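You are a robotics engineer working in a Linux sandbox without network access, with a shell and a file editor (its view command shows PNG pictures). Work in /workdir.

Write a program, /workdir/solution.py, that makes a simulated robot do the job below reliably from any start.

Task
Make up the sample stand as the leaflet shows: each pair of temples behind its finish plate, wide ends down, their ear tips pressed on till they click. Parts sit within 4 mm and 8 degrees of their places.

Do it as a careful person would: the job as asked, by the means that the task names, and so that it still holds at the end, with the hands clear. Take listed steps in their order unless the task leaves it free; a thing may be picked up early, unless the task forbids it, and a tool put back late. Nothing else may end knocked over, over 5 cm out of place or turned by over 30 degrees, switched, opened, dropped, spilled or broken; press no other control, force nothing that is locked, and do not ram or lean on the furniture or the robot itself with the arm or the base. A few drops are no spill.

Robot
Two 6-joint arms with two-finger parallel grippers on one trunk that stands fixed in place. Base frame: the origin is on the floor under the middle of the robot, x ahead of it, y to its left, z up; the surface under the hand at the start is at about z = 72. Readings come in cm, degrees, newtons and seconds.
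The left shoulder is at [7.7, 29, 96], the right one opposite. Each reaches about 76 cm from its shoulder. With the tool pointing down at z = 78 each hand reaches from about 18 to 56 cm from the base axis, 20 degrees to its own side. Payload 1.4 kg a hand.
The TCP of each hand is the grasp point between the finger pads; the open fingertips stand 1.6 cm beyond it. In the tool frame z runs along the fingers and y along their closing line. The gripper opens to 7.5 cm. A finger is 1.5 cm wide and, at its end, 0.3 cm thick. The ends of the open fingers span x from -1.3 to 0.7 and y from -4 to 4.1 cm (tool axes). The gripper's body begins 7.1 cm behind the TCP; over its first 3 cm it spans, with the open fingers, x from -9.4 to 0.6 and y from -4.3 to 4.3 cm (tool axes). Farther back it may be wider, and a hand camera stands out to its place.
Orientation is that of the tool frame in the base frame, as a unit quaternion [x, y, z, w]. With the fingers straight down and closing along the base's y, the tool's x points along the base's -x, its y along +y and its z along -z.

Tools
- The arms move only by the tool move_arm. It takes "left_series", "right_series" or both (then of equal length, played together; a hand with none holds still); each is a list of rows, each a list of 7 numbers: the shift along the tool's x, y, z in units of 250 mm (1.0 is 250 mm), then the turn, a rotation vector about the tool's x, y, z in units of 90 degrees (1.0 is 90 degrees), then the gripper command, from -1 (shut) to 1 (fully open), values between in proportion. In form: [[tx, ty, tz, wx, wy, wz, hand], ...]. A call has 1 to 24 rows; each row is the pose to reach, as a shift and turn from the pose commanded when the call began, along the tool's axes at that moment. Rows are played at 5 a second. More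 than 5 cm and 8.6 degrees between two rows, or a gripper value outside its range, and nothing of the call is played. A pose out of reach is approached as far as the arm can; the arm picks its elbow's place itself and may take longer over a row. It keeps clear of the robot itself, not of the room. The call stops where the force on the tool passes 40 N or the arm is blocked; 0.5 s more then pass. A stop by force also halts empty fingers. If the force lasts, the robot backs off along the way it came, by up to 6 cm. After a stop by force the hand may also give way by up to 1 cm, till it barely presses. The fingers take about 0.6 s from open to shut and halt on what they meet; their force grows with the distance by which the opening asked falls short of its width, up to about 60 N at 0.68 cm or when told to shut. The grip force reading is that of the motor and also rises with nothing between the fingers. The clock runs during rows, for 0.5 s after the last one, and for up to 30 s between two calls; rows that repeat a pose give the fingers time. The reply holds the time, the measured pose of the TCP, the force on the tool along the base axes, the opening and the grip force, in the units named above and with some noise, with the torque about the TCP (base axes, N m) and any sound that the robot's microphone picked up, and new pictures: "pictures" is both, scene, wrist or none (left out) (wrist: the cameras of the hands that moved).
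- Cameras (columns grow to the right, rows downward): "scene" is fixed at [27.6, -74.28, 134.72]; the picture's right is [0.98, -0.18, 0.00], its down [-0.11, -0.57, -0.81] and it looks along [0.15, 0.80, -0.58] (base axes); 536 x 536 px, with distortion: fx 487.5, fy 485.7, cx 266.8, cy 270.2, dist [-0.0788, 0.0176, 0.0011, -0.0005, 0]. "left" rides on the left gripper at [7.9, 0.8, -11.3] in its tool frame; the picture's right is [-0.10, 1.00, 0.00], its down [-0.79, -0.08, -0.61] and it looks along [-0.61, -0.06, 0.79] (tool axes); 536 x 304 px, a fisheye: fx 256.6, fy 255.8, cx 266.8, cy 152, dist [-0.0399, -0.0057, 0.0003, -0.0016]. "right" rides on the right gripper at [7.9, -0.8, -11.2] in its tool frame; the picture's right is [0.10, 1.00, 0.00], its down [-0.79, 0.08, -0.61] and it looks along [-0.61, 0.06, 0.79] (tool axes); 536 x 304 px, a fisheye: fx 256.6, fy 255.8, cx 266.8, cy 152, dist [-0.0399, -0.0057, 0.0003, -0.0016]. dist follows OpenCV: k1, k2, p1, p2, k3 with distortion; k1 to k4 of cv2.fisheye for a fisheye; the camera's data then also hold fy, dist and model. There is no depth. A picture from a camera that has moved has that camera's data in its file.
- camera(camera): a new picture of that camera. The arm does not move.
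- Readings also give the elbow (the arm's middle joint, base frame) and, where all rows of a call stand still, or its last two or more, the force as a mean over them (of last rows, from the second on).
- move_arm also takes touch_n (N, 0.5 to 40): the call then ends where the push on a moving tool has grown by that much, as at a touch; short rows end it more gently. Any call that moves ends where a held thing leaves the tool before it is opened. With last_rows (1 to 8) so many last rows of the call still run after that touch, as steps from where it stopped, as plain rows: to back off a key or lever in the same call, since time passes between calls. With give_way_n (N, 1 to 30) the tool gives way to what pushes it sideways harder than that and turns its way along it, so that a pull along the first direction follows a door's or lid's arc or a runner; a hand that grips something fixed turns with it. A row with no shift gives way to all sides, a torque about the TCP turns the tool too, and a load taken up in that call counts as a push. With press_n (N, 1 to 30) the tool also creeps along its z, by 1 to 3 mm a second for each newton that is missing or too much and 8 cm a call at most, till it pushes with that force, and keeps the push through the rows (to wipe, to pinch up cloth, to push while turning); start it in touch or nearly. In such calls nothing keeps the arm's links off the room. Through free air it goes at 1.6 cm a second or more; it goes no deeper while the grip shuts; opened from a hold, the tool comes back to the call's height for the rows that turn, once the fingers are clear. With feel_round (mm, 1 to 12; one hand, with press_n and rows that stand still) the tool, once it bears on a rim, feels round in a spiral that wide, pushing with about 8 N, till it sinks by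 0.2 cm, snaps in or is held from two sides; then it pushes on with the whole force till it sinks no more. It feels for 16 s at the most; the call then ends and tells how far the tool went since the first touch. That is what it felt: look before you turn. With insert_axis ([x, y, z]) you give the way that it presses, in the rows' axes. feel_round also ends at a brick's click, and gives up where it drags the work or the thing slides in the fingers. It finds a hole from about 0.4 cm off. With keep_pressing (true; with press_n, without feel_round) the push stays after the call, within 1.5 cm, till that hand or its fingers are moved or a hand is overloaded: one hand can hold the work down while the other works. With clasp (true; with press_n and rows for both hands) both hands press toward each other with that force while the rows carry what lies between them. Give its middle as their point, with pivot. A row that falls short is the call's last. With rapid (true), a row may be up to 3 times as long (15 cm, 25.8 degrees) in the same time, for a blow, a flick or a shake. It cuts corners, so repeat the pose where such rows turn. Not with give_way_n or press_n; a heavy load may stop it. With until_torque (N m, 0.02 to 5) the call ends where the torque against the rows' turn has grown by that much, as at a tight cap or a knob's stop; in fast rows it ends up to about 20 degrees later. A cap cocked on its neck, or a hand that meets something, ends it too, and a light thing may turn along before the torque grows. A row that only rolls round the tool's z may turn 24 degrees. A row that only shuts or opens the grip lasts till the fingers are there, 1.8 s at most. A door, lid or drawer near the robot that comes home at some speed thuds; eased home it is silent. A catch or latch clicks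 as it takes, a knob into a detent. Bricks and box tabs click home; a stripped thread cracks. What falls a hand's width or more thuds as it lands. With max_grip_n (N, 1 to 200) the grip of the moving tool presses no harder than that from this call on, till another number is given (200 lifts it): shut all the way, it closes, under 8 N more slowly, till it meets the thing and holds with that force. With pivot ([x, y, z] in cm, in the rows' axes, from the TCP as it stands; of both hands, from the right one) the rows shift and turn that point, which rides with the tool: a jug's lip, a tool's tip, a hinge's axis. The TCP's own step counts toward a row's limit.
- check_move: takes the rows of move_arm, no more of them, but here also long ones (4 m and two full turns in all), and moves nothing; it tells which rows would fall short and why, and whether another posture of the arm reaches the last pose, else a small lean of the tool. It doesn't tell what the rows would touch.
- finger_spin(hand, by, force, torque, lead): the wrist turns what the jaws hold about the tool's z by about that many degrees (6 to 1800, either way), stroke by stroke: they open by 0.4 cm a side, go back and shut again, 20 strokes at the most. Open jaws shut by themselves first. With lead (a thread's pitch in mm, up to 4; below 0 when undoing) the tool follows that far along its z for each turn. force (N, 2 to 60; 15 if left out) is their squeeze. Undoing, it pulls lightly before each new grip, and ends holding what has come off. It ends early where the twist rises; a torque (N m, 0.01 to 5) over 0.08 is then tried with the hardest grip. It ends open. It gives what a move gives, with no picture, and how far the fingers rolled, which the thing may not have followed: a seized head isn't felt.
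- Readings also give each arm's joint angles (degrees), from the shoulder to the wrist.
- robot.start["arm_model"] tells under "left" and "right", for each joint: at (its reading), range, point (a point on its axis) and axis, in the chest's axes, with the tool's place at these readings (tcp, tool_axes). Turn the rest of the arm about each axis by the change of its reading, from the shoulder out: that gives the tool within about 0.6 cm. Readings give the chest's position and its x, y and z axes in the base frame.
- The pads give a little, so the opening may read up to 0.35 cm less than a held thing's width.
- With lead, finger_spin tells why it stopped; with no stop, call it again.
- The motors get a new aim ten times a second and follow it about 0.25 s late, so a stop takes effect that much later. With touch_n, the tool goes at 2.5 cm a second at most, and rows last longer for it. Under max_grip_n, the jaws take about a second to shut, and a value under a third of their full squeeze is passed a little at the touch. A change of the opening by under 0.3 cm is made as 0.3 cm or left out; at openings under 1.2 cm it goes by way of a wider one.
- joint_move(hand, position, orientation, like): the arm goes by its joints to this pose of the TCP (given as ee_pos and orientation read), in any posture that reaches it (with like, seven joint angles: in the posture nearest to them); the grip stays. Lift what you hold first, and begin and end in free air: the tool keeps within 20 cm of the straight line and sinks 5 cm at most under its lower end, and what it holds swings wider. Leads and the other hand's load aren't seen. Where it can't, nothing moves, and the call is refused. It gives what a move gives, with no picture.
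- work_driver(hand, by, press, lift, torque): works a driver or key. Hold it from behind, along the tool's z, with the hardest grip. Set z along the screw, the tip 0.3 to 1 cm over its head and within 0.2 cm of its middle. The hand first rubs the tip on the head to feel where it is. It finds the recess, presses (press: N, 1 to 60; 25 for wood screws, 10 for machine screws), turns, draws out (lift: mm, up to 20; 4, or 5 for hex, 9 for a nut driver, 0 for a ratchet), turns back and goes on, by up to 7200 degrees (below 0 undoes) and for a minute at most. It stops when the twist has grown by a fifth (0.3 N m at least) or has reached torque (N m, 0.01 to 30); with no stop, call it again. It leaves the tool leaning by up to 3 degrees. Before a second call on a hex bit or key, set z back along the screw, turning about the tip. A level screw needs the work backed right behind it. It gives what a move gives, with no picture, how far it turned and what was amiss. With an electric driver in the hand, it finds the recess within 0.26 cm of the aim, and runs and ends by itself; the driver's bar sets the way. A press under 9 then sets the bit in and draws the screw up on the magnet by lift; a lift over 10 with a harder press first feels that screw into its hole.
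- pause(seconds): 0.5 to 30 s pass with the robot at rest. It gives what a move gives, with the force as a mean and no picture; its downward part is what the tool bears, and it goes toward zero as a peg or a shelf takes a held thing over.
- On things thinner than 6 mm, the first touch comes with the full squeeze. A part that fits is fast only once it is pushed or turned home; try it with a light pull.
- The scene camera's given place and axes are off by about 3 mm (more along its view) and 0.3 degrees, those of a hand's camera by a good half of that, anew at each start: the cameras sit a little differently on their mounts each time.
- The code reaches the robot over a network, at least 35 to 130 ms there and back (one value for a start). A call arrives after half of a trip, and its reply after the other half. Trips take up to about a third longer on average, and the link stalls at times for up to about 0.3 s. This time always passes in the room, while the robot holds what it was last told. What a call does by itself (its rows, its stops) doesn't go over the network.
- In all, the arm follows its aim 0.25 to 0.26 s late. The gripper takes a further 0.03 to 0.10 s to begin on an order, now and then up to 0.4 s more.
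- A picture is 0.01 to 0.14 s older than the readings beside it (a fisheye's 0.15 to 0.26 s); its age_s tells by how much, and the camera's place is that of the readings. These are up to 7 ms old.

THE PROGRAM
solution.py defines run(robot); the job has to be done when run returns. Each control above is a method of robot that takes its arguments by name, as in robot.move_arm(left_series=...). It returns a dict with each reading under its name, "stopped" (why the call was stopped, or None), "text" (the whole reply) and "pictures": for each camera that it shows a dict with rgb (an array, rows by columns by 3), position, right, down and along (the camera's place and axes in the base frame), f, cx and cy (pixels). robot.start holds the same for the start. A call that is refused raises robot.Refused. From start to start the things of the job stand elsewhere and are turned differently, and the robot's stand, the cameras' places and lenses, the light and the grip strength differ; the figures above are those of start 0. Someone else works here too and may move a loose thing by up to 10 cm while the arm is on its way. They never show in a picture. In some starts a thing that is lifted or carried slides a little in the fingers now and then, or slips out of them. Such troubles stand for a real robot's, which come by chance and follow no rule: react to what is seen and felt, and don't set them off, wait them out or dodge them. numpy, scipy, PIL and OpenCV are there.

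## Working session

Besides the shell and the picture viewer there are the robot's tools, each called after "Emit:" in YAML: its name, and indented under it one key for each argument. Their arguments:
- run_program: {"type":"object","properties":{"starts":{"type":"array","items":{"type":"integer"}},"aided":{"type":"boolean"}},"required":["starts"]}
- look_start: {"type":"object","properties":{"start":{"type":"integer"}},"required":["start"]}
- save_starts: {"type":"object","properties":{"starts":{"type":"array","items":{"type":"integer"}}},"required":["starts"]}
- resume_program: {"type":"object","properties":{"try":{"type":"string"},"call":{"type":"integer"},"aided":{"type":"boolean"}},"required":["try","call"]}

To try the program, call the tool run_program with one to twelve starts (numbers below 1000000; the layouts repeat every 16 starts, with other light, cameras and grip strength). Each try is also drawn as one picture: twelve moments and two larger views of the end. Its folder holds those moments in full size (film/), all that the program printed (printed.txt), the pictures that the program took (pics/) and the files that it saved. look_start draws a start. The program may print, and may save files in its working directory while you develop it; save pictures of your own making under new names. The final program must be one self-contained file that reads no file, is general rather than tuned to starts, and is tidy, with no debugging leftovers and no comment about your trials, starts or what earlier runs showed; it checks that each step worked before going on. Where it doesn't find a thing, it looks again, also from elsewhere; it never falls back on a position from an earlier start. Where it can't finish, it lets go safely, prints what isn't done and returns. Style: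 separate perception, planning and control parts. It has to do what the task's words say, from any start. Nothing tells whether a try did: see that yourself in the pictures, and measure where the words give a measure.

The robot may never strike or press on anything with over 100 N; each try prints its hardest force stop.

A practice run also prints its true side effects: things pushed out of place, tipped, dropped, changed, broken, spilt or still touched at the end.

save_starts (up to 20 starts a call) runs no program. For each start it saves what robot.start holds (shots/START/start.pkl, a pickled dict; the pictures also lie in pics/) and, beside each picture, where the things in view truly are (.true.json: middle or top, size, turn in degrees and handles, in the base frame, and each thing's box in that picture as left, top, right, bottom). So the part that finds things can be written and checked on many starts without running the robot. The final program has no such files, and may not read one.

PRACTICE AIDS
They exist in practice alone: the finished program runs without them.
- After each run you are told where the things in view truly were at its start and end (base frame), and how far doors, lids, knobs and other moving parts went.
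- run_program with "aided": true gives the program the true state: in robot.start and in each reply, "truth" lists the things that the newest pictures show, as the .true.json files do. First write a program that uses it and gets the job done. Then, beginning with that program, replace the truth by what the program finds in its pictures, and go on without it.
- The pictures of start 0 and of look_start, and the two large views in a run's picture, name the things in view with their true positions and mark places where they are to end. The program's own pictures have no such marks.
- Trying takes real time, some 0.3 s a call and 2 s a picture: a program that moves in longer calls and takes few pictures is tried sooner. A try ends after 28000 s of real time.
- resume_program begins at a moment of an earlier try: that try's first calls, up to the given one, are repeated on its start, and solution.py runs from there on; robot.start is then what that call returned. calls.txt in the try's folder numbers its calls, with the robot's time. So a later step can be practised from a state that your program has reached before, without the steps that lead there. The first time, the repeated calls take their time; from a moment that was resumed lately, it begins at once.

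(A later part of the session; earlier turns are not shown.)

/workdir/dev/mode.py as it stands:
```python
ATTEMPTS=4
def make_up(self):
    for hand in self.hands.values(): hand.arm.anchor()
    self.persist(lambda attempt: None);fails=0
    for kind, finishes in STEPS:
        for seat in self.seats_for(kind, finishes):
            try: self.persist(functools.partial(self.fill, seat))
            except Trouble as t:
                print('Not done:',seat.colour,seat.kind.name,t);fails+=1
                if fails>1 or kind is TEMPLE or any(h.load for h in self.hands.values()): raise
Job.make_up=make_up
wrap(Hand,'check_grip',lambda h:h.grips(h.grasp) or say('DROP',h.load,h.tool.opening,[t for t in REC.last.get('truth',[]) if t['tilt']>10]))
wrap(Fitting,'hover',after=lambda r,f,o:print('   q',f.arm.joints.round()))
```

Emit:
run_program:
  starts: [48,49,50,51,53,54,55,56,58,59]
  aided: true

```text
start 48: the program ran to its end; ended at 162 s after 84 calls; force stops 0; side effects: ts temple is still touched; picture: runs/026_start48/film.png
truly, at the start (base frame, cm): sample stand middle [53.5, 2.6, 73.9], turned -85.0 degrees; gold finish plate middle [60.9, -21.5, 74.8], turned -84.0 degrees; gold temple middle [45.3, 30.0, 78.4], turned -67.0 degrees; gold temple middle [42.9, 25.5, 78.4], turned -67.0 degrees; nickel finish plate middle [56.9, -21.9, 74.8], turned -84.0 degrees; nickel temple middle [40.7, 31.5, 78.4], turned -67.0 degrees; nickel temple middle [47.8, 24.1, 78.4], turned -67.0 degrees; copper finish plate middle [61.4, -26.9, 74.8], turned -84.0 degrees; copper temple middle [44.1, 22.5, 78.4], turned -67.0 degrees; copper temple middle [44.1, 32.9, 78.4], turned -67.0 degrees; black finish plate middle [57.5, -27.3, 74.8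], turned -84.0 degrees; black temple middle [46.6, 27.1, 78.4], turned -67.0 degrees; black temple middle [42.0, 28.6, 78.4], turned -67.0 degrees; brown ear tip middle [35.4, -23.6, 76.0], turned -56.0 degrees; brown ear tip middle [40.5, -24.0, 76.0], turned -56.0 degrees; blue ear tip middle [36.9, -18.7, 76.0], turned -56.0 degrees
truly, at the end (base frame, cm): sample stand middle [53.5, 2.6, 73.9], turned -85.0 degrees; gold finish plate middle [60.9, -21.5, 74.8], turned -84.0 degrees; gold temple middle [45.3, 30.0, 78.4], turned -67.0 degrees; gold temple middle [42.9, 25.5, 78.4], turned -67.0 degrees; nickel finish plate middle [56.9, -21.9, 74.8], turned -84.0 degrees; nickel temple middle [40.7, 31.5, 78.4], turned -67.0 degrees; nickel temple middle [47.8, 24.1, 78.4], turned -67.0 degrees; copper finish plate middle [61.4, -26.9, 74.8], turned -84.0 degrees; copper temple middle [44.1, 22.5, 78.4], turned -67.0 degrees; copper temple middle [28.1, 50.2, 95.7], turned -41.0 degrees; black finish plate middle [57.5, -27.3, 74.8], turned -84.0 degrees; black temple middle [46.6, 27.1, 78.4], turned -67.0 degrees; black temple middle [42.0, 28.6, 78.4], turned -67.0 degrees; brown ear tip middle [35.4, -23.6, 76.0], turned -56.0 degrees; brown ear tip middle [40.5, -24.0, 76.0], turned -56.0 degrees; blue ear tip middle [36.9, -18.7, 76.0], turned -56.0 degrees
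Not done: nickel temple too many attempts failed
Giving up: too many attempts failed

start 49: the program ran to its end; ended at 170 s after 98 calls; force stops 0; side effects: none; picture: runs/026_start49/film.png
truly, at the start (base frame, cm): sample stand middle [48.6, 8.2, 73.9], turned -96.0 degrees; gold finish plate middle [54.0, -13.1, 74.8], turned -56.0 degrees; gold temple middle [46.7, 34.1, 78.4], turned -77.0 degrees; gold temple middle [43.5, 30.1, 78.4], turned -77.0 degrees; nickel finish plate middle [50.7, -15.4, 74.8], turned -56.0 degrees; nickel temple middle [42.4, 36.5, 78.4], turned -77.0 degrees; nickel temple middle [48.1, 27.9, 78.4], turned -77.0 degrees; copper finish plate middle [57.0, -17.6, 74.8], turned -56.0 degrees; copper temple middle [44.2, 27.0, 78.4], turned -77.0 degrees; copper temple middle [46.0, 37.3, 78.4], turned -77.0 degrees; black temple middle [47.4, 31.0, 78.4], turned -77.0 degrees; black temple middle [43.1, 33.3, 78.4], turned -77.0 degrees; brown ear tip middle [32.8, -12.7, 76.0], turned -97.0 degrees; brown ear tip middle [36.4, -16.3, 76.0], turned -97.0 degrees; blue ear tip middle [37.1, -10.0, 76.0], turned -97.0 degrees; blue ear tip middle [32.0, -19.0, 76.0], turned -97.0 degrees
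truly, at the end (base frame, cm): sample stand middle [48.6, 8.2, 73.9], turned -96.0 degrees; gold finish plate middle [54.0, -13.1, 74.8], turned -56.0 degrees; gold temple middle [46.7, 34.1, 78.4], turned -77.0 degrees; gold temple middle [43.5, 30.1, 78.4], turned -77.0 degrees; nickel finish plate middle [50.7, -15.4, 74.8], turned -56.0 degrees; nickel temple middle [51.4, 10.0, 79.2], turned -95.0 degrees; nickel temple middle [48.1, 27.9, 78.4], turned -77.0 degrees; copper finish plate middle [57.0, -17.6, 74.8], turned -56.0 degrees; copper temple middle [44.2, 27.0, 78.4], turned -77.0 degrees; copper temple middle [46.0, 37.3, 78.4], turned -77.0 degrees; black finish plate middle [53.7, -19.8, 74.8], turned -56.0 degrees; black temple middle [47.4, 31.0, 78.4], turned -77.0 degrees; black temple middle [43.1, 33.3, 78.4], turned -77.0 degrees; brown ear tip middle [32.8, -12.7, 76.0], turned -97.0 degrees; brown ear tip middle [36.4, -16.3, 76.0], turned -97.0 degrees; blue ear tip middle [37.1, -10.0, 76.0], turned -97.0 degrees
Not done: nickel temple too many attempts failed
Giving up: too many attempts failed

start 50: the program ran to its end; ended at 1473 s after 1100 calls; force stops 0; side effects: ts plate gold is still touched; picture: runs/026_start50/film.png
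truly, at the start (base frame, cm): sample stand middle [47.5, 1.9, 73.9], turned -78.0 degrees; gold finish plate middle [61.4, -21.5, 74.8], turned -109.0 degrees; gold temple middle [51.1, 28.6, 78.4], turned -85.0 degrees; gold temple middle [47.4, 25.0, 78.4], turned -85.0 degrees; nickel finish plate middle [57.6, -20.2, 74.8], turned -109.0 degrees; nickel temple middle [47.2, 31.5, 78.4], turned -85.0 degrees; nickel temple middle [51.6, 22.2, 78.4], turned -85.0 degrees; copper finish plate middle [59.6, -26.6, 74.8], turned -109.0 degrees; copper temple middle [47.6, 21.9, 78.4], turned -85.0 degrees; copper temple middle [50.8, 31.8, 78.4], turned -85.0 degrees; black finish plate middle [55.8, -25.3, 74.8], turned -109.0 degrees; black temple middle [51.4, 25.4, 78.4], turned -85.0 degrees; black temple middle [47.4, 28.3, 78.4], turned -85.0 degrees; brown ear tip middle [43.1, -21.1, 76.0], turned -82.0 degrees; brown ear tip middle [47.5, -23.7, 76.0], turned -82.0 degrees; blue ear tip middle [46.6, -17.4, 76.0], turned -82.0 degrees
truly, at the end (base frame, cm): sample stand middle [47.5, 1.9, 73.9], turned -78.0 degrees; gold finish plate middle [27.4, -51.8, 95.9], turned -133.0 degrees; gold temple middle [47.7, 14.7, 79.2], turned -78.0 degrees; gold temple middle [48.4, 11.5, 79.2], turned -78.0 degrees; nickel finish plate middle [57.6, -20.2, 74.8], turned -109.0 degrees; nickel temple middle [49.9, 4.5, 79.2], turned -78.0 degrees; nickel temple middle [49.2, 7.6, 79.2], turned -78.0 degrees; copper finish plate middle [59.6, -26.6, 74.8], turned -109.0 degrees; copper temple middle [50.7, 0.6, 79.2], turned -78.0 degrees; black finish plate middle [55.8, -25.3, 74.8], turned -109.0 degrees; black temple middle [52.2, -6.5, 79.2], turned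 -78.0 degrees; black temple middle [52.9, -9.6, 79.2], turned -78.0 degrees; brown ear tip middle [47.9, 14.7, 84.4], turned -78.0 degrees; brown ear tip middle [48.6, 11.6, 84.4], turned -78.0 degrees; blue ear tip middle [49.5, 7.6, 84.4], turned -78.0 degrees; blue ear tip middle [50.1, 4.5, 84.4], turned -78.0 degrees
Not done: gold plate too many attempts failed
Giving up: too many attempts failed

start 51: the program ran to its end; ended at 1741 s after 1297 calls; force stops 0; side effects: ts plate copper is still touched; picture: runs/026_start51/film.png
truly, at the start (base frame, cm): sample stand middle [52.1, 5.8, 73.9], turned -90.0 degrees; gold finish plate middle [56.8, -17.2, 74.8], turned -114.0 degrees; gold temple middle [51.2, 33.4, 78.4], turned -85.0 degrees; gold temple middle [47.5, 29.9, 78.4], turned -85.0 degrees; nickel finish plate middle [53.1, -15.5, 74.8], turned -114.0 degrees; nickel temple middle [47.4, 36.3, 78.4], turned -85.0 degrees; nickel temple middle [51.8, 27.0, 78.4], turned -85.0 degrees; copper finish plate middle [54.5, -22.1, 74.8], turned -114.0 degrees; copper temple middle [47.8, 26.7, 78.4], turned -85.0 degrees; copper temple middle [51.0, 36.6, 78.4], turned -85.0 degrees; black finish plate middle [50.9, -20.4, 74.8], turned -114.0 degrees; black temple middle [51.5, 30.2, 78.4], turned -85.0 degrees; black temple middle [47.6, 33.1, 78.4], turned -85.0 degrees; brown ear tip middle [39.0, -17.2, 76.0], turned -98.0 degrees; brown ear tip middle [42.5, -21.0, 76.0], turned -98.0 degrees; blue ear tip middle [43.4, -14.6, 76.0], turned -98.0 degrees
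truly, at the end (base frame, cm): sample stand middle [52.1, 5.8, 73.9], turned -90.0 degrees; gold finish plate middle [49.3, 16.6, 75.6], turned -90.0 degrees; gold temple middle [54.9, 18.2, 79.2], turned -90.0 degrees; gold temple middle [54.9, 15.0, 79.2], turned -90.0 degrees; nickel finish plate middle [49.5, 9.4, 75.6], turned -90.0 degrees; nickel temple middle [54.5, 11.0, 79.2], turned -90.0 degrees; nickel temple middle [54.9, 7.8, 79.2], turned -90.0 degrees; copper finish plate middle [27.5, -51.0, 96.2], turned -137.0 degrees; black finish plate middle [50.9, -20.4, 74.8], turned -114.0 degrees; black temple middle [55.0, -6.8, 79.2], turned -90.0 degrees; brown ear tip middle [55.1, 18.2, 84.4], turned -90.0 degrees; brown ear tip middle [55.2, 15.0, 84.4], turned -90.0 degrees; blue ear tip middle [54.2, 10.9, 84.4], turned -90.0 degrees; blue ear tip middle [55.2, 7.8, 84.4], turned -90.0 degrees; green ear tip middle [55.2, 3.8, 84.4], turned -90.0 degrees; green ear tip middle [55.2, 0.6, 84.4], turned -90.0 degrees
Not done: copper plate too many attempts failed
Giving up: too many attempts failed

start 53: the program ran to its end; ended at 1597 s after 1200 calls; force stops 0; side effects: ts plate gold is still touched; picture: runs/026_start53/film.png
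truly, at the start (base frame, cm): sample stand middle [64.0, 3.4, 73.9], turned -85.0 degrees; gold finish plate middle [69.2, -20.5, 74.8], turned -115.0 degrees; gold temple middle [50.4, 22.3, 78.4], turned -75.0 degrees; gold temple middle [47.4, 18.1, 78.4], turned -75.0 degrees; nickel finish plate middle [65.6, -18.8, 74.8], turned -115.0 degrees; nickel temple middle [46.0, 24.4, 78.4], turned -75.0 degrees; nickel temple middle [52.1, 16.1, 78.4], turned -75.0 degrees; copper finish plate middle [66.9, -25.3, 74.8], turned -115.0 degrees; copper temple middle [48.2, 15.1, 78.4], turned -75.0 degrees; copper temple middle [49.5, 25.4, 78.4], turned -75.0 degrees; black finish plate middle [63.3, -23.6, 74.8], turned -115.0 degrees; black temple middle [51.2, 19.2, 78.4], turned -75.0 degrees; black temple middle [46.9, 21.3, 78.4], turned -75.0 degrees; brown ear tip middle [42.6, -16.8, 76.0], turned -98.0 degrees; brown ear tip middle [46.1, -20.5, 76.0], turned -98.0 degrees; blue ear tip middle [47.0, -14.2, 76.0], turned -98.0 degrees
truly, at the end (base frame, cm): sample stand middle [64.0, 3.4, 73.9], turned -85.0 degrees; gold finish plate middle [27.3, 51.4, 96.4], turned -48.0 degrees; gold temple middle [65.7, 16.0, 79.2], turned -85.0 degrees; gold temple middle [66.0, 12.8, 79.2], turned -85.0 degrees; nickel finish plate middle [65.6, -18.8, 74.8], turned -115.0 degrees; nickel temple middle [66.6, 5.6, 79.2], turned -85.0 degrees; nickel temple middle [66.3, 8.8, 79.2], turned -85.0 degrees; copper finish plate middle [66.9, -25.3, 74.8], turned -115.0 degrees; copper temple middle [67.3, -1.5, 79.2], turned -85.0 degrees; copper temple middle [67.0, 1.6, 79.2], turned -85.0 degrees; black finish plate middle [63.3, -23.6, 74.8], turned -115.0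 degrees; black temple middle [67.6, -5.5, 79.2], turned -85.0 degrees; black temple middle [67.9, -8.7, 79.2], turned -85.0 degrees; brown ear tip middle [66.0, 16.0, 84.4], turned -85.0 degrees; brown ear tip middle [66.3, 12.8, 84.4], turned -85.0 degrees; blue ear tip middle [66.6, 8.9, 84.4], turned -85.0 degrees
Not done: gold plate too many attempts failed
Giving up: too many attempts failed

start 54: the program ran to its end; ended at 368 s after 242 calls; force stops 0; side effects: none; picture: runs/026_start54/film.png
truly, at the start (base frame, cm): sample stand middle [41.4, 1.5, 73.9], turned 163.0 degrees; gold finish plate middle [53.1, -15.8, 74.8], turned -90.0 degrees; gold temple middle [51.1, 25.8, 78.4], turned -94.0 degrees; gold temple middle [46.9, 22.8, 78.4], turned -94.0 degrees; nickel finish plate middle [49.1, -15.8, 74.8], turned -90.0 degrees; nickel temple middle [47.7, 29.2, 78.4], turned -94.0 degrees; nickel temple middle [50.7, 19.4, 78.4], turned -94.0 degrees; copper finish plate middle [53.1, -21.2, 74.8], turned -90.0 degrees; copper temple middle [46.7, 19.6, 78.4], turned -94.0 degrees; copper temple middle [51.3, 29.0, 78.4], turned -94.0 degrees; black finish plate middle [49.1, -21.2, 74.8], turned -90.0 degrees; black temple middle [50.9, 22.6, 78.4], turned -94.0 degrees; black temple middle [47.5, 26.0, 78.4], turned -94.0 degrees; brown ear tip middle [35.3, -16.1, 76.0], turned -78.0 degrees; brown ear tip middle [39.9, -18.4, 76.0], turned -78.0 degrees; blue ear tip middle [38.5, -12.2, 76.0], turned -78.0 degrees
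truly, at the end (base frame, cm): sample stand middle [41.4, 1.5, 73.9], turned 163.0 degrees; gold finish plate middle [53.1, -15.8, 74.8], turned -90.0 degrees; gold temple middle [49.5, -3.6, 79.2], turned -16.0 degrees; gold temple middle [52.6, -4.5, 79.2], turned -16.0 degrees; nickel finish plate middle [49.1, -15.8, 74.8], turned -90.0 degrees; nickel temple middle [45.7, -2.4, 79.2], turned 163.0 degrees; nickel temple middle [42.5, -1.7, 79.2], turned 163.0 degrees; copper finish plate middle [53.1, -21.2, 74.8], turned -90.0 degrees; copper temple middle [46.7, 19.6, 78.4], turned -94.0 degrees; copper temple middle [51.3, 29.0, 78.4], turned -94.0 degrees; black finish plate middle [49.1, -21.2, 74.8], turned -90.0 degrees; black temple middle [28.8, 2.6, 79.2], turned 163.0 degrees; black temple middle [47.5, 26.0, 78.4], turned -94.0 degrees; brown ear tip middle [35.3, -16.1, 76.0], turned -78.0 degrees; brown ear tip middle [39.9, -18.4, 76.0], turned -78.0 degrees; blue ear tip middle [38.5, -12.2, 76.0], turned -78.0 degrees
Not done: black temple too many attempts failed
Giving up: too many attempts failed

start 55: the program ran to its end; ended at 1846 s after 1389 calls; force stops 0; side effects: ts plate gold is still touched; picture: runs/026_start55/film.png
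truly, at the start (base frame, cm): sample stand middle [61.1, 1.8, 73.9], turned -89.0 degrees; gold finish plate middle [63.3, -20.2, 74.8], turned -73.0 degrees; gold temple middle [43.8, 28.3, 78.4], turned -93.0 degrees; gold temple middle [39.6, 25.3, 78.4], turned -93.0 degrees; nickel finish plate middle [59.5, -21.4, 74.8], turned -73.0 degrees; nickel temple middle [40.3, 31.6, 78.4], turned -93.0 degrees; nickel temple middle [43.5, 21.9, 78.4], turned -93.0 degrees; copper finish plate middle [64.8, -25.4, 74.8], turned -73.0 degrees; copper temple middle [39.5, 22.1, 78.4], turned -93.0 degrees; copper temple middle [44.0, 31.5, 78.4], turned -93.0 degrees; black finish plate middle [61.0, -26.6, 74.8], turned -73.0 degrees; black temple middle [43.6, 25.1, 78.4], turned -93.0 degrees; black temple middle [40.2, 28.4, 78.4], turned -93.0 degrees; brown ear tip middle [47.6, -11.0, 76.0], turned -95.0 degrees; brown ear tip middle [51.3, -14.5, 76.0], turned -95.0 degrees; blue ear tip middle [51.9, -8.1, 76.0], turned -95.0 degrees
truly, at the end (base frame, cm): sample stand middle [61.1, 1.8, 73.9], turned -89.0 degrees; gold finish plate middle [26.8, -51.8, 96.0], turned -137.0 degrees; gold temple middle [63.8, 14.2, 79.2], turned -89.0 degrees; gold temple middle [63.6, 11.1, 79.2], turned -89.0 degrees; nickel finish plate middle [59.4, -21.4, 74.8], turned -73.0 degrees; nickel temple middle [63.9, 3.9, 79.2], turned -89.0 degrees; nickel temple middle [63.9, 7.0, 79.2], turned -89.0 degrees; copper finish plate middle [64.8, -25.4, 74.8], turned -73.0 degrees; copper temple middle [63.9, -0.2, 79.2], turned -89.0 degrees; copper temple middle [64.0, -3.3, 79.2], turned -89.0 degrees; black finish plate middle [61.0, -26.6, 74.8], turned -73.0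 degrees; black temple middle [64.1, -7.3, 79.2], turned -89.0 degrees; black temple middle [63.7, -10.5, 79.2], turned -89.0 degrees; brown ear tip middle [64.1, 14.2, 84.4], turned -89.0 degrees; brown ear tip middle [63.5, 11.1, 84.4], turned -89.0 degrees; blue ear tip middle [64.2, 7.0, 84.4], turned -89.0 degrees
Not done: gold plate too many attempts failed
Giving up: too many attempts failed

start 56: the program crashed; ended at 39 s after 16 calls; force stops 0; side effects: none; picture: runs/026_start56/film.png
truly, at the start (base frame, cm): sample stand middle [63.2, -2.8, 73.9], turned -85.0 degrees; gold finish plate middle [66.8, -26.3, 74.8], turned -71.0 degrees; gold temple middle [51.5, 22.8, 78.4], turned -86.0 degrees; gold temple middle [47.7, 19.4, 78.4], turned -86.0 degrees; nickel finish plate middle [63.1, -27.7, 74.8], turned -71.0 degrees; nickel temple middle [47.7, 25.8, 78.4], turned -86.0 degrees; nickel temple middle [51.9, 16.4, 78.4], turned -86.0 degrees; copper finish plate middle [68.6, -31.4, 74.8], turned -71.0 degrees; copper temple middle [47.9, 16.2, 78.4], turned -86.0 degrees; copper temple middle [51.3, 26.0, 78.4], turned -86.0 degrees; black finish plate middle [64.9, -32.8, 74.8], turned -71.0 degrees; black temple middle [51.7, 19.6, 78.4], turned -86.0 degrees; black temple middle [47.9, 22.6, 78.4], turned -86.0 degrees; brown ear tip middle [45.4, -17.1, 76.0], turned -67.0 degrees; brown ear tip middle [50.4, -18.5, 76.0], turned -67.0 degrees; blue ear tip middle [47.9, -12.6, 76.0], turned -67.0 degrees
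truly, at the end (base frame, cm): sample stand middle [63.2, -2.8, 73.9], turned -85.0 degrees; gold finish plate middle [66.8, -26.3, 74.8], turned -71.0 degrees; gold temple middle [51.5, 22.8, 78.4], turned -86.0 degrees; gold temple middle [47.7, 19.4, 78.4], turned -86.0 degrees; nickel finish plate middle [63.1, -27.7, 74.8], turned -71.0 degrees; nickel temple middle [47.7, 25.8, 78.4], turned -86.0 degrees; nickel temple middle [51.9, 16.4, 78.4], turned -86.0 degrees; copper finish plate middle [68.6, -31.4, 74.8], turned -71.0 degrees; copper temple middle [47.9, 16.2, 78.4], turned -86.0 degrees; copper temple middle [51.3, 26.0, 78.4], turned -86.0 degrees; black finish plate middle [64.9, -32.8, 74.8], turned -71.0 degrees; black temple middle [51.7, 19.6, 78.4], turned -86.0 degrees; black temple middle [47.9, 22.6, 78.4], turned -86.0 degrees; brown ear tip middle [45.4, -17.1, 76.0], turned -67.0 degrees; brown ear tip middle [50.4, -18.5, 76.0], turned -67.0 degrees; blue ear tip middle [47.9, -12.6, 76.0], turned -67.0 degrees
 "solution.py", line 1775, in overview
    hand.travel(joints_for(side, pose(position, about(1, -pitch) @ POINTING_DOWN)))
    ~~~~~~~~~~~^^^^^^^^^^^^^^^^^^^^^^^^^^^^^^^^^^^^^^^^^^^^^^^^^^^^^^^^^^^^^^^^^^^^
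  File "solution.py", line 1535, in travel
    way = self.way_to(joints)
  File "solution.py", line 1528, in way_to
    alone = Room(self.world, self.side, alone=True).clearance(joints, opening, self.load)
  File "solution.py", line 1113, in clearance
    place = self.world.tool_at(self.side, joints)
  File "solution.py", line 753, in tool_at
    return tool.parent.world @ forward(side, joints + tool.offsets)
                                             ~~~~~~~^~~~~~~~~~~~~~
TypeError: unsupported operand type(s) for +: 'NoneType' and 'float'
Traceback (most recent call last):
  File "solution.py", line 2019, in run
    try: _run(REC)
         ~~~~^^^^^
  File "solution.py", line 1904, in run
    job.make_up()
    ~~~~~~~~~~~^^
  File "solution.py", line 2025, in make_up
    self.persist(lambda attempt: None);fails=0
    ~~~~~~~~~~~~^^^^^^^^^^^^^^^^^^^^^^
  File "solution.py", line 1849, in persist
    self.get_bearings()
    ~~~~~~~~~~~~~~~~~^^
  File "solution.py", line 1825, in get_bearings
    self.survey()
    ~~~~~~~~~~~^^
  File "solution.py", line 1798, in survey
    self.overview(side, position + self.random.uniform(-1, 1, 3) * (3, 4, 0) * (count >= len(OVERVIEWS)), pitch)
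    ~~~~~~~~~~~~~^^^^^^^^^^^^^^^^^^^^^^^^^^^^^^^^^^^^^^^^^^^^^^^^^^^^^^^^^^^^^^^^^^^^^^^^^^^^^^^^^^^^^^^^^^^^^^^
  File "solution.py", line 1775, in overview
    hand.travel(joints_for(side, pose(position, about(1, -pitch) @ POINTING_DOWN)))
    ~~~~~~~~~~~^^^^^^^^^^^^^^^^^^^^^^^^^^^^^^^^^^^^^^^^^^^^^^^^^^^^^^^^^^^^^^^^^^^^
  File "solution.py", line 1535, in travel
    way = self.way_to(joints)
  File "solution.py", line 1528, in way_to
    alone = Room(self.world, self.side, alone=True).clearance(joints, opening, self.load)
  File "solution.py", line 1113, in clearance
    place = self.world.tool_at(self.side, joints)
  File "solution.py", line 753, in tool_at
    return tool.parent.world @ forward(side, joints + tool.offsets)
                                             ~~~~~~~^~~~~~~~~~~~~~
TypeError: unsupported operand type(s) for +: 'NoneType' and 'float'

start 58: the program crashed; ended at 40 s after 22 calls; force stops 0; side effects: none; picture: runs/026_start58/film.png
truly, at the start (base frame, cm): sample stand middle [48.1, 7.1, 73.9], turned -47.0 degrees; gold finish plate middle [58.1, -13.7, 74.8], turned -88.0 degrees; gold temple middle [46.7, 32.1, 78.4], turned -106.0 degrees; nickel finish plate middle [54.1, -13.9, 74.8], turned -88.0 degrees; nickel temple middle [48.8, 38.2, 78.4], turned -106.0 degrees; nickel temple middle [49.7, 28.0, 78.4], turned -106.0 degrees; copper finish plate middle [58.2, -19.1, 74.8], turned -88.0 degrees; copper temple middle [45.8, 29.1, 78.4], turned -106.0 degrees; black finish plate middle [54.2, -19.3, 74.8], turned -88.0 degrees; black temple middle [47.9, 35.1, 78.4], turned -106.0 degrees; brown ear tip middle [39.1, -15.5, 76.0], turned -118.0 degrees; brown ear tip middle [41.2, -20.2, 76.0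], turned -118.0 degrees; blue ear tip middle [44.2, -14.6, 76.0], turned -118.0 degrees; blue ear tip middle [36.1, -21.2, 76.0], turned -118.0 degrees; green ear tip middle [40.6, -12.7, 76.0], turned -118.0 degrees; green ear tip middle [42.7, -17.4, 76.0], turned -118.0 degrees
truly, at the end (base frame, cm): sample stand middle [48.1, 7.1, 73.9], turned -47.0 degrees; gold finish plate middle [58.1, -13.7, 74.8], turned -88.0 degrees; gold temple middle [51.4, 34.1, 78.4], turned -106.0 degrees; gold temple middle [46.7, 32.1, 78.4], turned -106.0 degrees; nickel finish plate middle [54.1, -13.9, 74.8], turned -88.0 degrees; nickel temple middle [48.8, 38.2, 78.4], turned -106.0 degrees; nickel temple middle [49.7, 28.0, 78.4], turned -106.0 degrees; copper finish plate middle [58.2, -19.1, 74.8], turned -88.0 degrees; copper temple middle [45.8, 29.1, 78.4], turned -106.0 degrees; copper temple middle [52.3, 37.2, 78.4], turned -106.0 degrees; black finish plate middle [54.2, -19.3, 74.8], turned -88.0 degrees; black temple middle [50.5, 31.0, 78.4], turned -106.0 degrees; black temple middle [47.9, 35.1, 78.4], turned -106.0 degrees; brown ear tip middle [39.1, -15.5, 76.0], turned -118.0 degrees; brown ear tip middle [41.2, -20.2, 76.0], turned -118.0 degrees; blue ear tip middle [44.2, -14.6, 76.0], turned -118.0 degrees
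 "solution.py", line 1775, in overview
    hand.travel(joints_for(side, pose(position, about(1, -pitch) @ POINTING_DOWN)))
    ~~~~~~~~~~~^^^^^^^^^^^^^^^^^^^^^^^^^^^^^^^^^^^^^^^^^^^^^^^^^^^^^^^^^^^^^^^^^^^^
  File "solution.py", line 1535, in travel
    way = self.way_to(joints)
  File "solution.py", line 1528, in way_to
    alone = Room(self.world, self.side, alone=True).clearance(joints, opening, self.load)
  File "solution.py", line 1113, in clearance
    place = self.world.tool_at(self.side, joints)
  File "solution.py", line 753, in tool_at
    return tool.parent.world @ forward(side, joints + tool.offsets)
                                             ~~~~~~~^~~~~~~~~~~~~~
TypeError: unsupported operand type(s) for +: 'NoneType' and 'float'
Traceback (most recent call last):
  File "solution.py", line 2019, in run
    try: _run(REC)
         ~~~~^^^^^
  File "solution.py", line 1904, in run
    job.make_up()
    ~~~~~~~~~~~^^
  File "solution.py", line 2025, in make_up
    self.persist(lambda attempt: None);fails=0
    ~~~~~~~~~~~~^^^^^^^^^^^^^^^^^^^^^^
  File "solution.py", line 1849, in persist
    self.get_bearings()
    ~~~~~~~~~~~~~~~~~^^
  File "solution.py", line 1825, in get_bearings
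    self.survey()
    ~~~~~~~~~~~^^
  File "solution.py", line 1798, in survey
    self.overview(side, position + self.random.uniform(-1, 1, 3) * (3, 4, 0) * (count >= len(OVERVIEWS)), pitch)
    ~~~~~~~~~~~~~^^^^^^^^^^^^^^^^^^^^^^^^^^^^^^^^^^^^^^^^^^^^^^^^^^^^^^^^^^^^^^^^^^^^^^^^^^^^^^^^^^^^^^^^^^^^^^^
  File "solution.py", line 1775, in overview
    hand.travel(joints_for(side, pose(position, about(1, -pitch) @ POINTING_DOWN)))
    ~~~~~~~~~~~^^^^^^^^^^^^^^^^^^^^^^^^^^^^^^^^^^^^^^^^^^^^^^^^^^^^^^^^^^^^^^^^^^^^
  File "solution.py", line 1535, in travel
    way = self.way_to(joints)
  File "solution.py", line 1528, in way_to
    alone = Room(self.world, self.side, alone=True).clearance(joints, opening, self.load)
  File "solution.py", line 1113, in clearance
    place = self.world.tool_at(self.side, joints)
  File "solution.py", line 753, in tool_at
    return tool.parent.world @ forward(side, joints + tool.offsets)
                                             ~~~~~~~^~~~~~~~~~~~~~
TypeError: unsupported operand type(s) for +: 'NoneType' and 'float'

start 59: the program ran to its end; ended at 111 s after 52 calls; force stops 0; side effects: none; picture: runs/026_start59/film.png
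truly, at the start (base frame, cm): sample stand middle [43.9, -3.6, 73.9], turned -83.0 degrees; gold finish plate middle [48.1, -26.6, 74.8], turned -92.0 degrees; gold temple middle [40.4, 24.3, 78.4], turned -101.0 degrees; gold temple middle [35.9, 21.9, 78.4], turned -101.0 degrees; nickel finish plate middle [44.1, -26.5, 74.8], turned -92.0 degrees; nickel temple middle [37.5, 28.1, 78.4], turned -101.0 degrees; nickel temple middle [39.2, 18.0, 78.4], turned -101.0 degrees; copper finish plate middle [47.9, -32.0, 74.8], turned -92.0 degrees; copper temple middle [35.3, 18.7, 78.4], turned -101.0 degrees; copper temple middle [41.0, 27.4, 78.4], turned -101.0 degrees; black finish plate middle [43.9, -31.9, 74.8], turned -92.0 degrees; black temple middle [39.8, 21.1, 78.4], turned -101.0 degrees; black temple middle [36.9, 25.0, 78.4], turned -101.0 degrees; brown ear tip middle [25.8, -18.4, 76.0], turned -61.0 degrees; brown ear tip middle [30.8, -19.2, 76.0], turned -61.0 degrees; blue ear tip middle [27.7, -13.6, 76.0], turned -61.0 degrees
truly, at the end (base frame, cm): sample stand middle [43.9, -3.6, 73.9], turned -83.0 degrees; gold finish plate middle [48.1, -26.6, 74.8], turned -92.0 degrees; gold temple middle [40.4, 24.3, 78.4], turned -101.0 degrees; gold temple middle [35.9, 21.9, 78.4], turned -101.0 degrees; nickel finish plate middle [44.1, -26.5, 74.8], turned -92.0 degrees; nickel temple middle [37.5, 28.1, 78.4], turned -101.0 degrees; nickel temple middle [39.2, 18.0, 78.4], turned -101.0 degrees; copper finish plate middle [47.9, -32.0, 74.8], turned -92.0 degrees; copper temple middle [35.3, 18.7, 78.4], turned -101.0 degrees; copper temple middle [41.0, 27.4, 78.4], turned -101.0 degrees; black finish plate middle [43.9, -31.9, 74.8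], turned -92.0 degrees; black temple middle [39.8, 21.1, 78.4], turned -101.0 degrees; black temple middle [36.9, 25.0, 78.4], turned -101.0 degrees; brown ear tip middle [25.8, -18.4, 76.0], turned -61.0 degrees; brown ear tip middle [30.8, -19.2, 76.0], turned -61.0 degrees; blue ear tip middle [27.7, -13.6, 76.0], turned -61.0 degrees
Giving up: too many attempts failed
```

```bash
cd /workdir; ls; wc -l src/*.py dev/*.py; cat mk.sh
```

```text
__pycache__
an3.py
cam0.py
cl.py
dev
dq.pkl
fake.py
feas.py
fit1.py
fit2.py
kin0.py
lay.py
ld.py
lib.py
mk.sh
mont.py
off.py
ov.py
pics
runs
shots
sim.py
solution.py
src
start0
t1.py
t10.py
t11.py
t12.py
t13.py
t14.py
t15.py
t16.py
t17.py
t18.py
t19.py
t2.py
t20.py
t21.py
t3.py
t4.py
t5.py
t6.py
t7.py
t8.py
t9.py
tr.py
trk0.py
v
   154 src/10_geometry.py
   276 src/20_vision.py
   167 src/22_belief.py
   265 src/24_world.py
   193 src/26_search.py
   260 src/30_planning.py
   162 src/40_control.py
   270 src/50_hand.py
   160 src/60_job.py
    37 dev/base.py
   114 dev/dbg.py
    28 dev/e1.py
    16 dev/e10.py
    17 dev/e11.py
    15 dev/e12.py
    29 dev/e2.py
    26 dev/e3.py
    24 dev/e4.py
    21 dev/e5.py
    33 dev/e6.py
    86 dev/e7.py
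    36 dev/e8.py
    11 dev/e9.py
    83 dev/hand0.py
    42 dev/kin.py
     1 dev/layouts.py
    13 dev/mode.py
  2539 total
#!/bin/bash
# ./mk.sh [final | RUN N]; dev/mode.py (if present) is appended to dev builds
cd /workdir
if [ "$1" = final ]; then cat src/*.py > solution.py
elif [ -n "$1" ]; then (cat src/*.py; echo "REPLAY=('$(ls -d /workdir/runs/$1*|head -1)/log.pkl',$2)"; cat dev/dbg.py dev/mode.py 2>/dev/null) > solution.py
else cat src/*.py dev/dbg.py dev/mode.py > solution.py 2>/dev/null; fi
python -m py_compile solution.py
```

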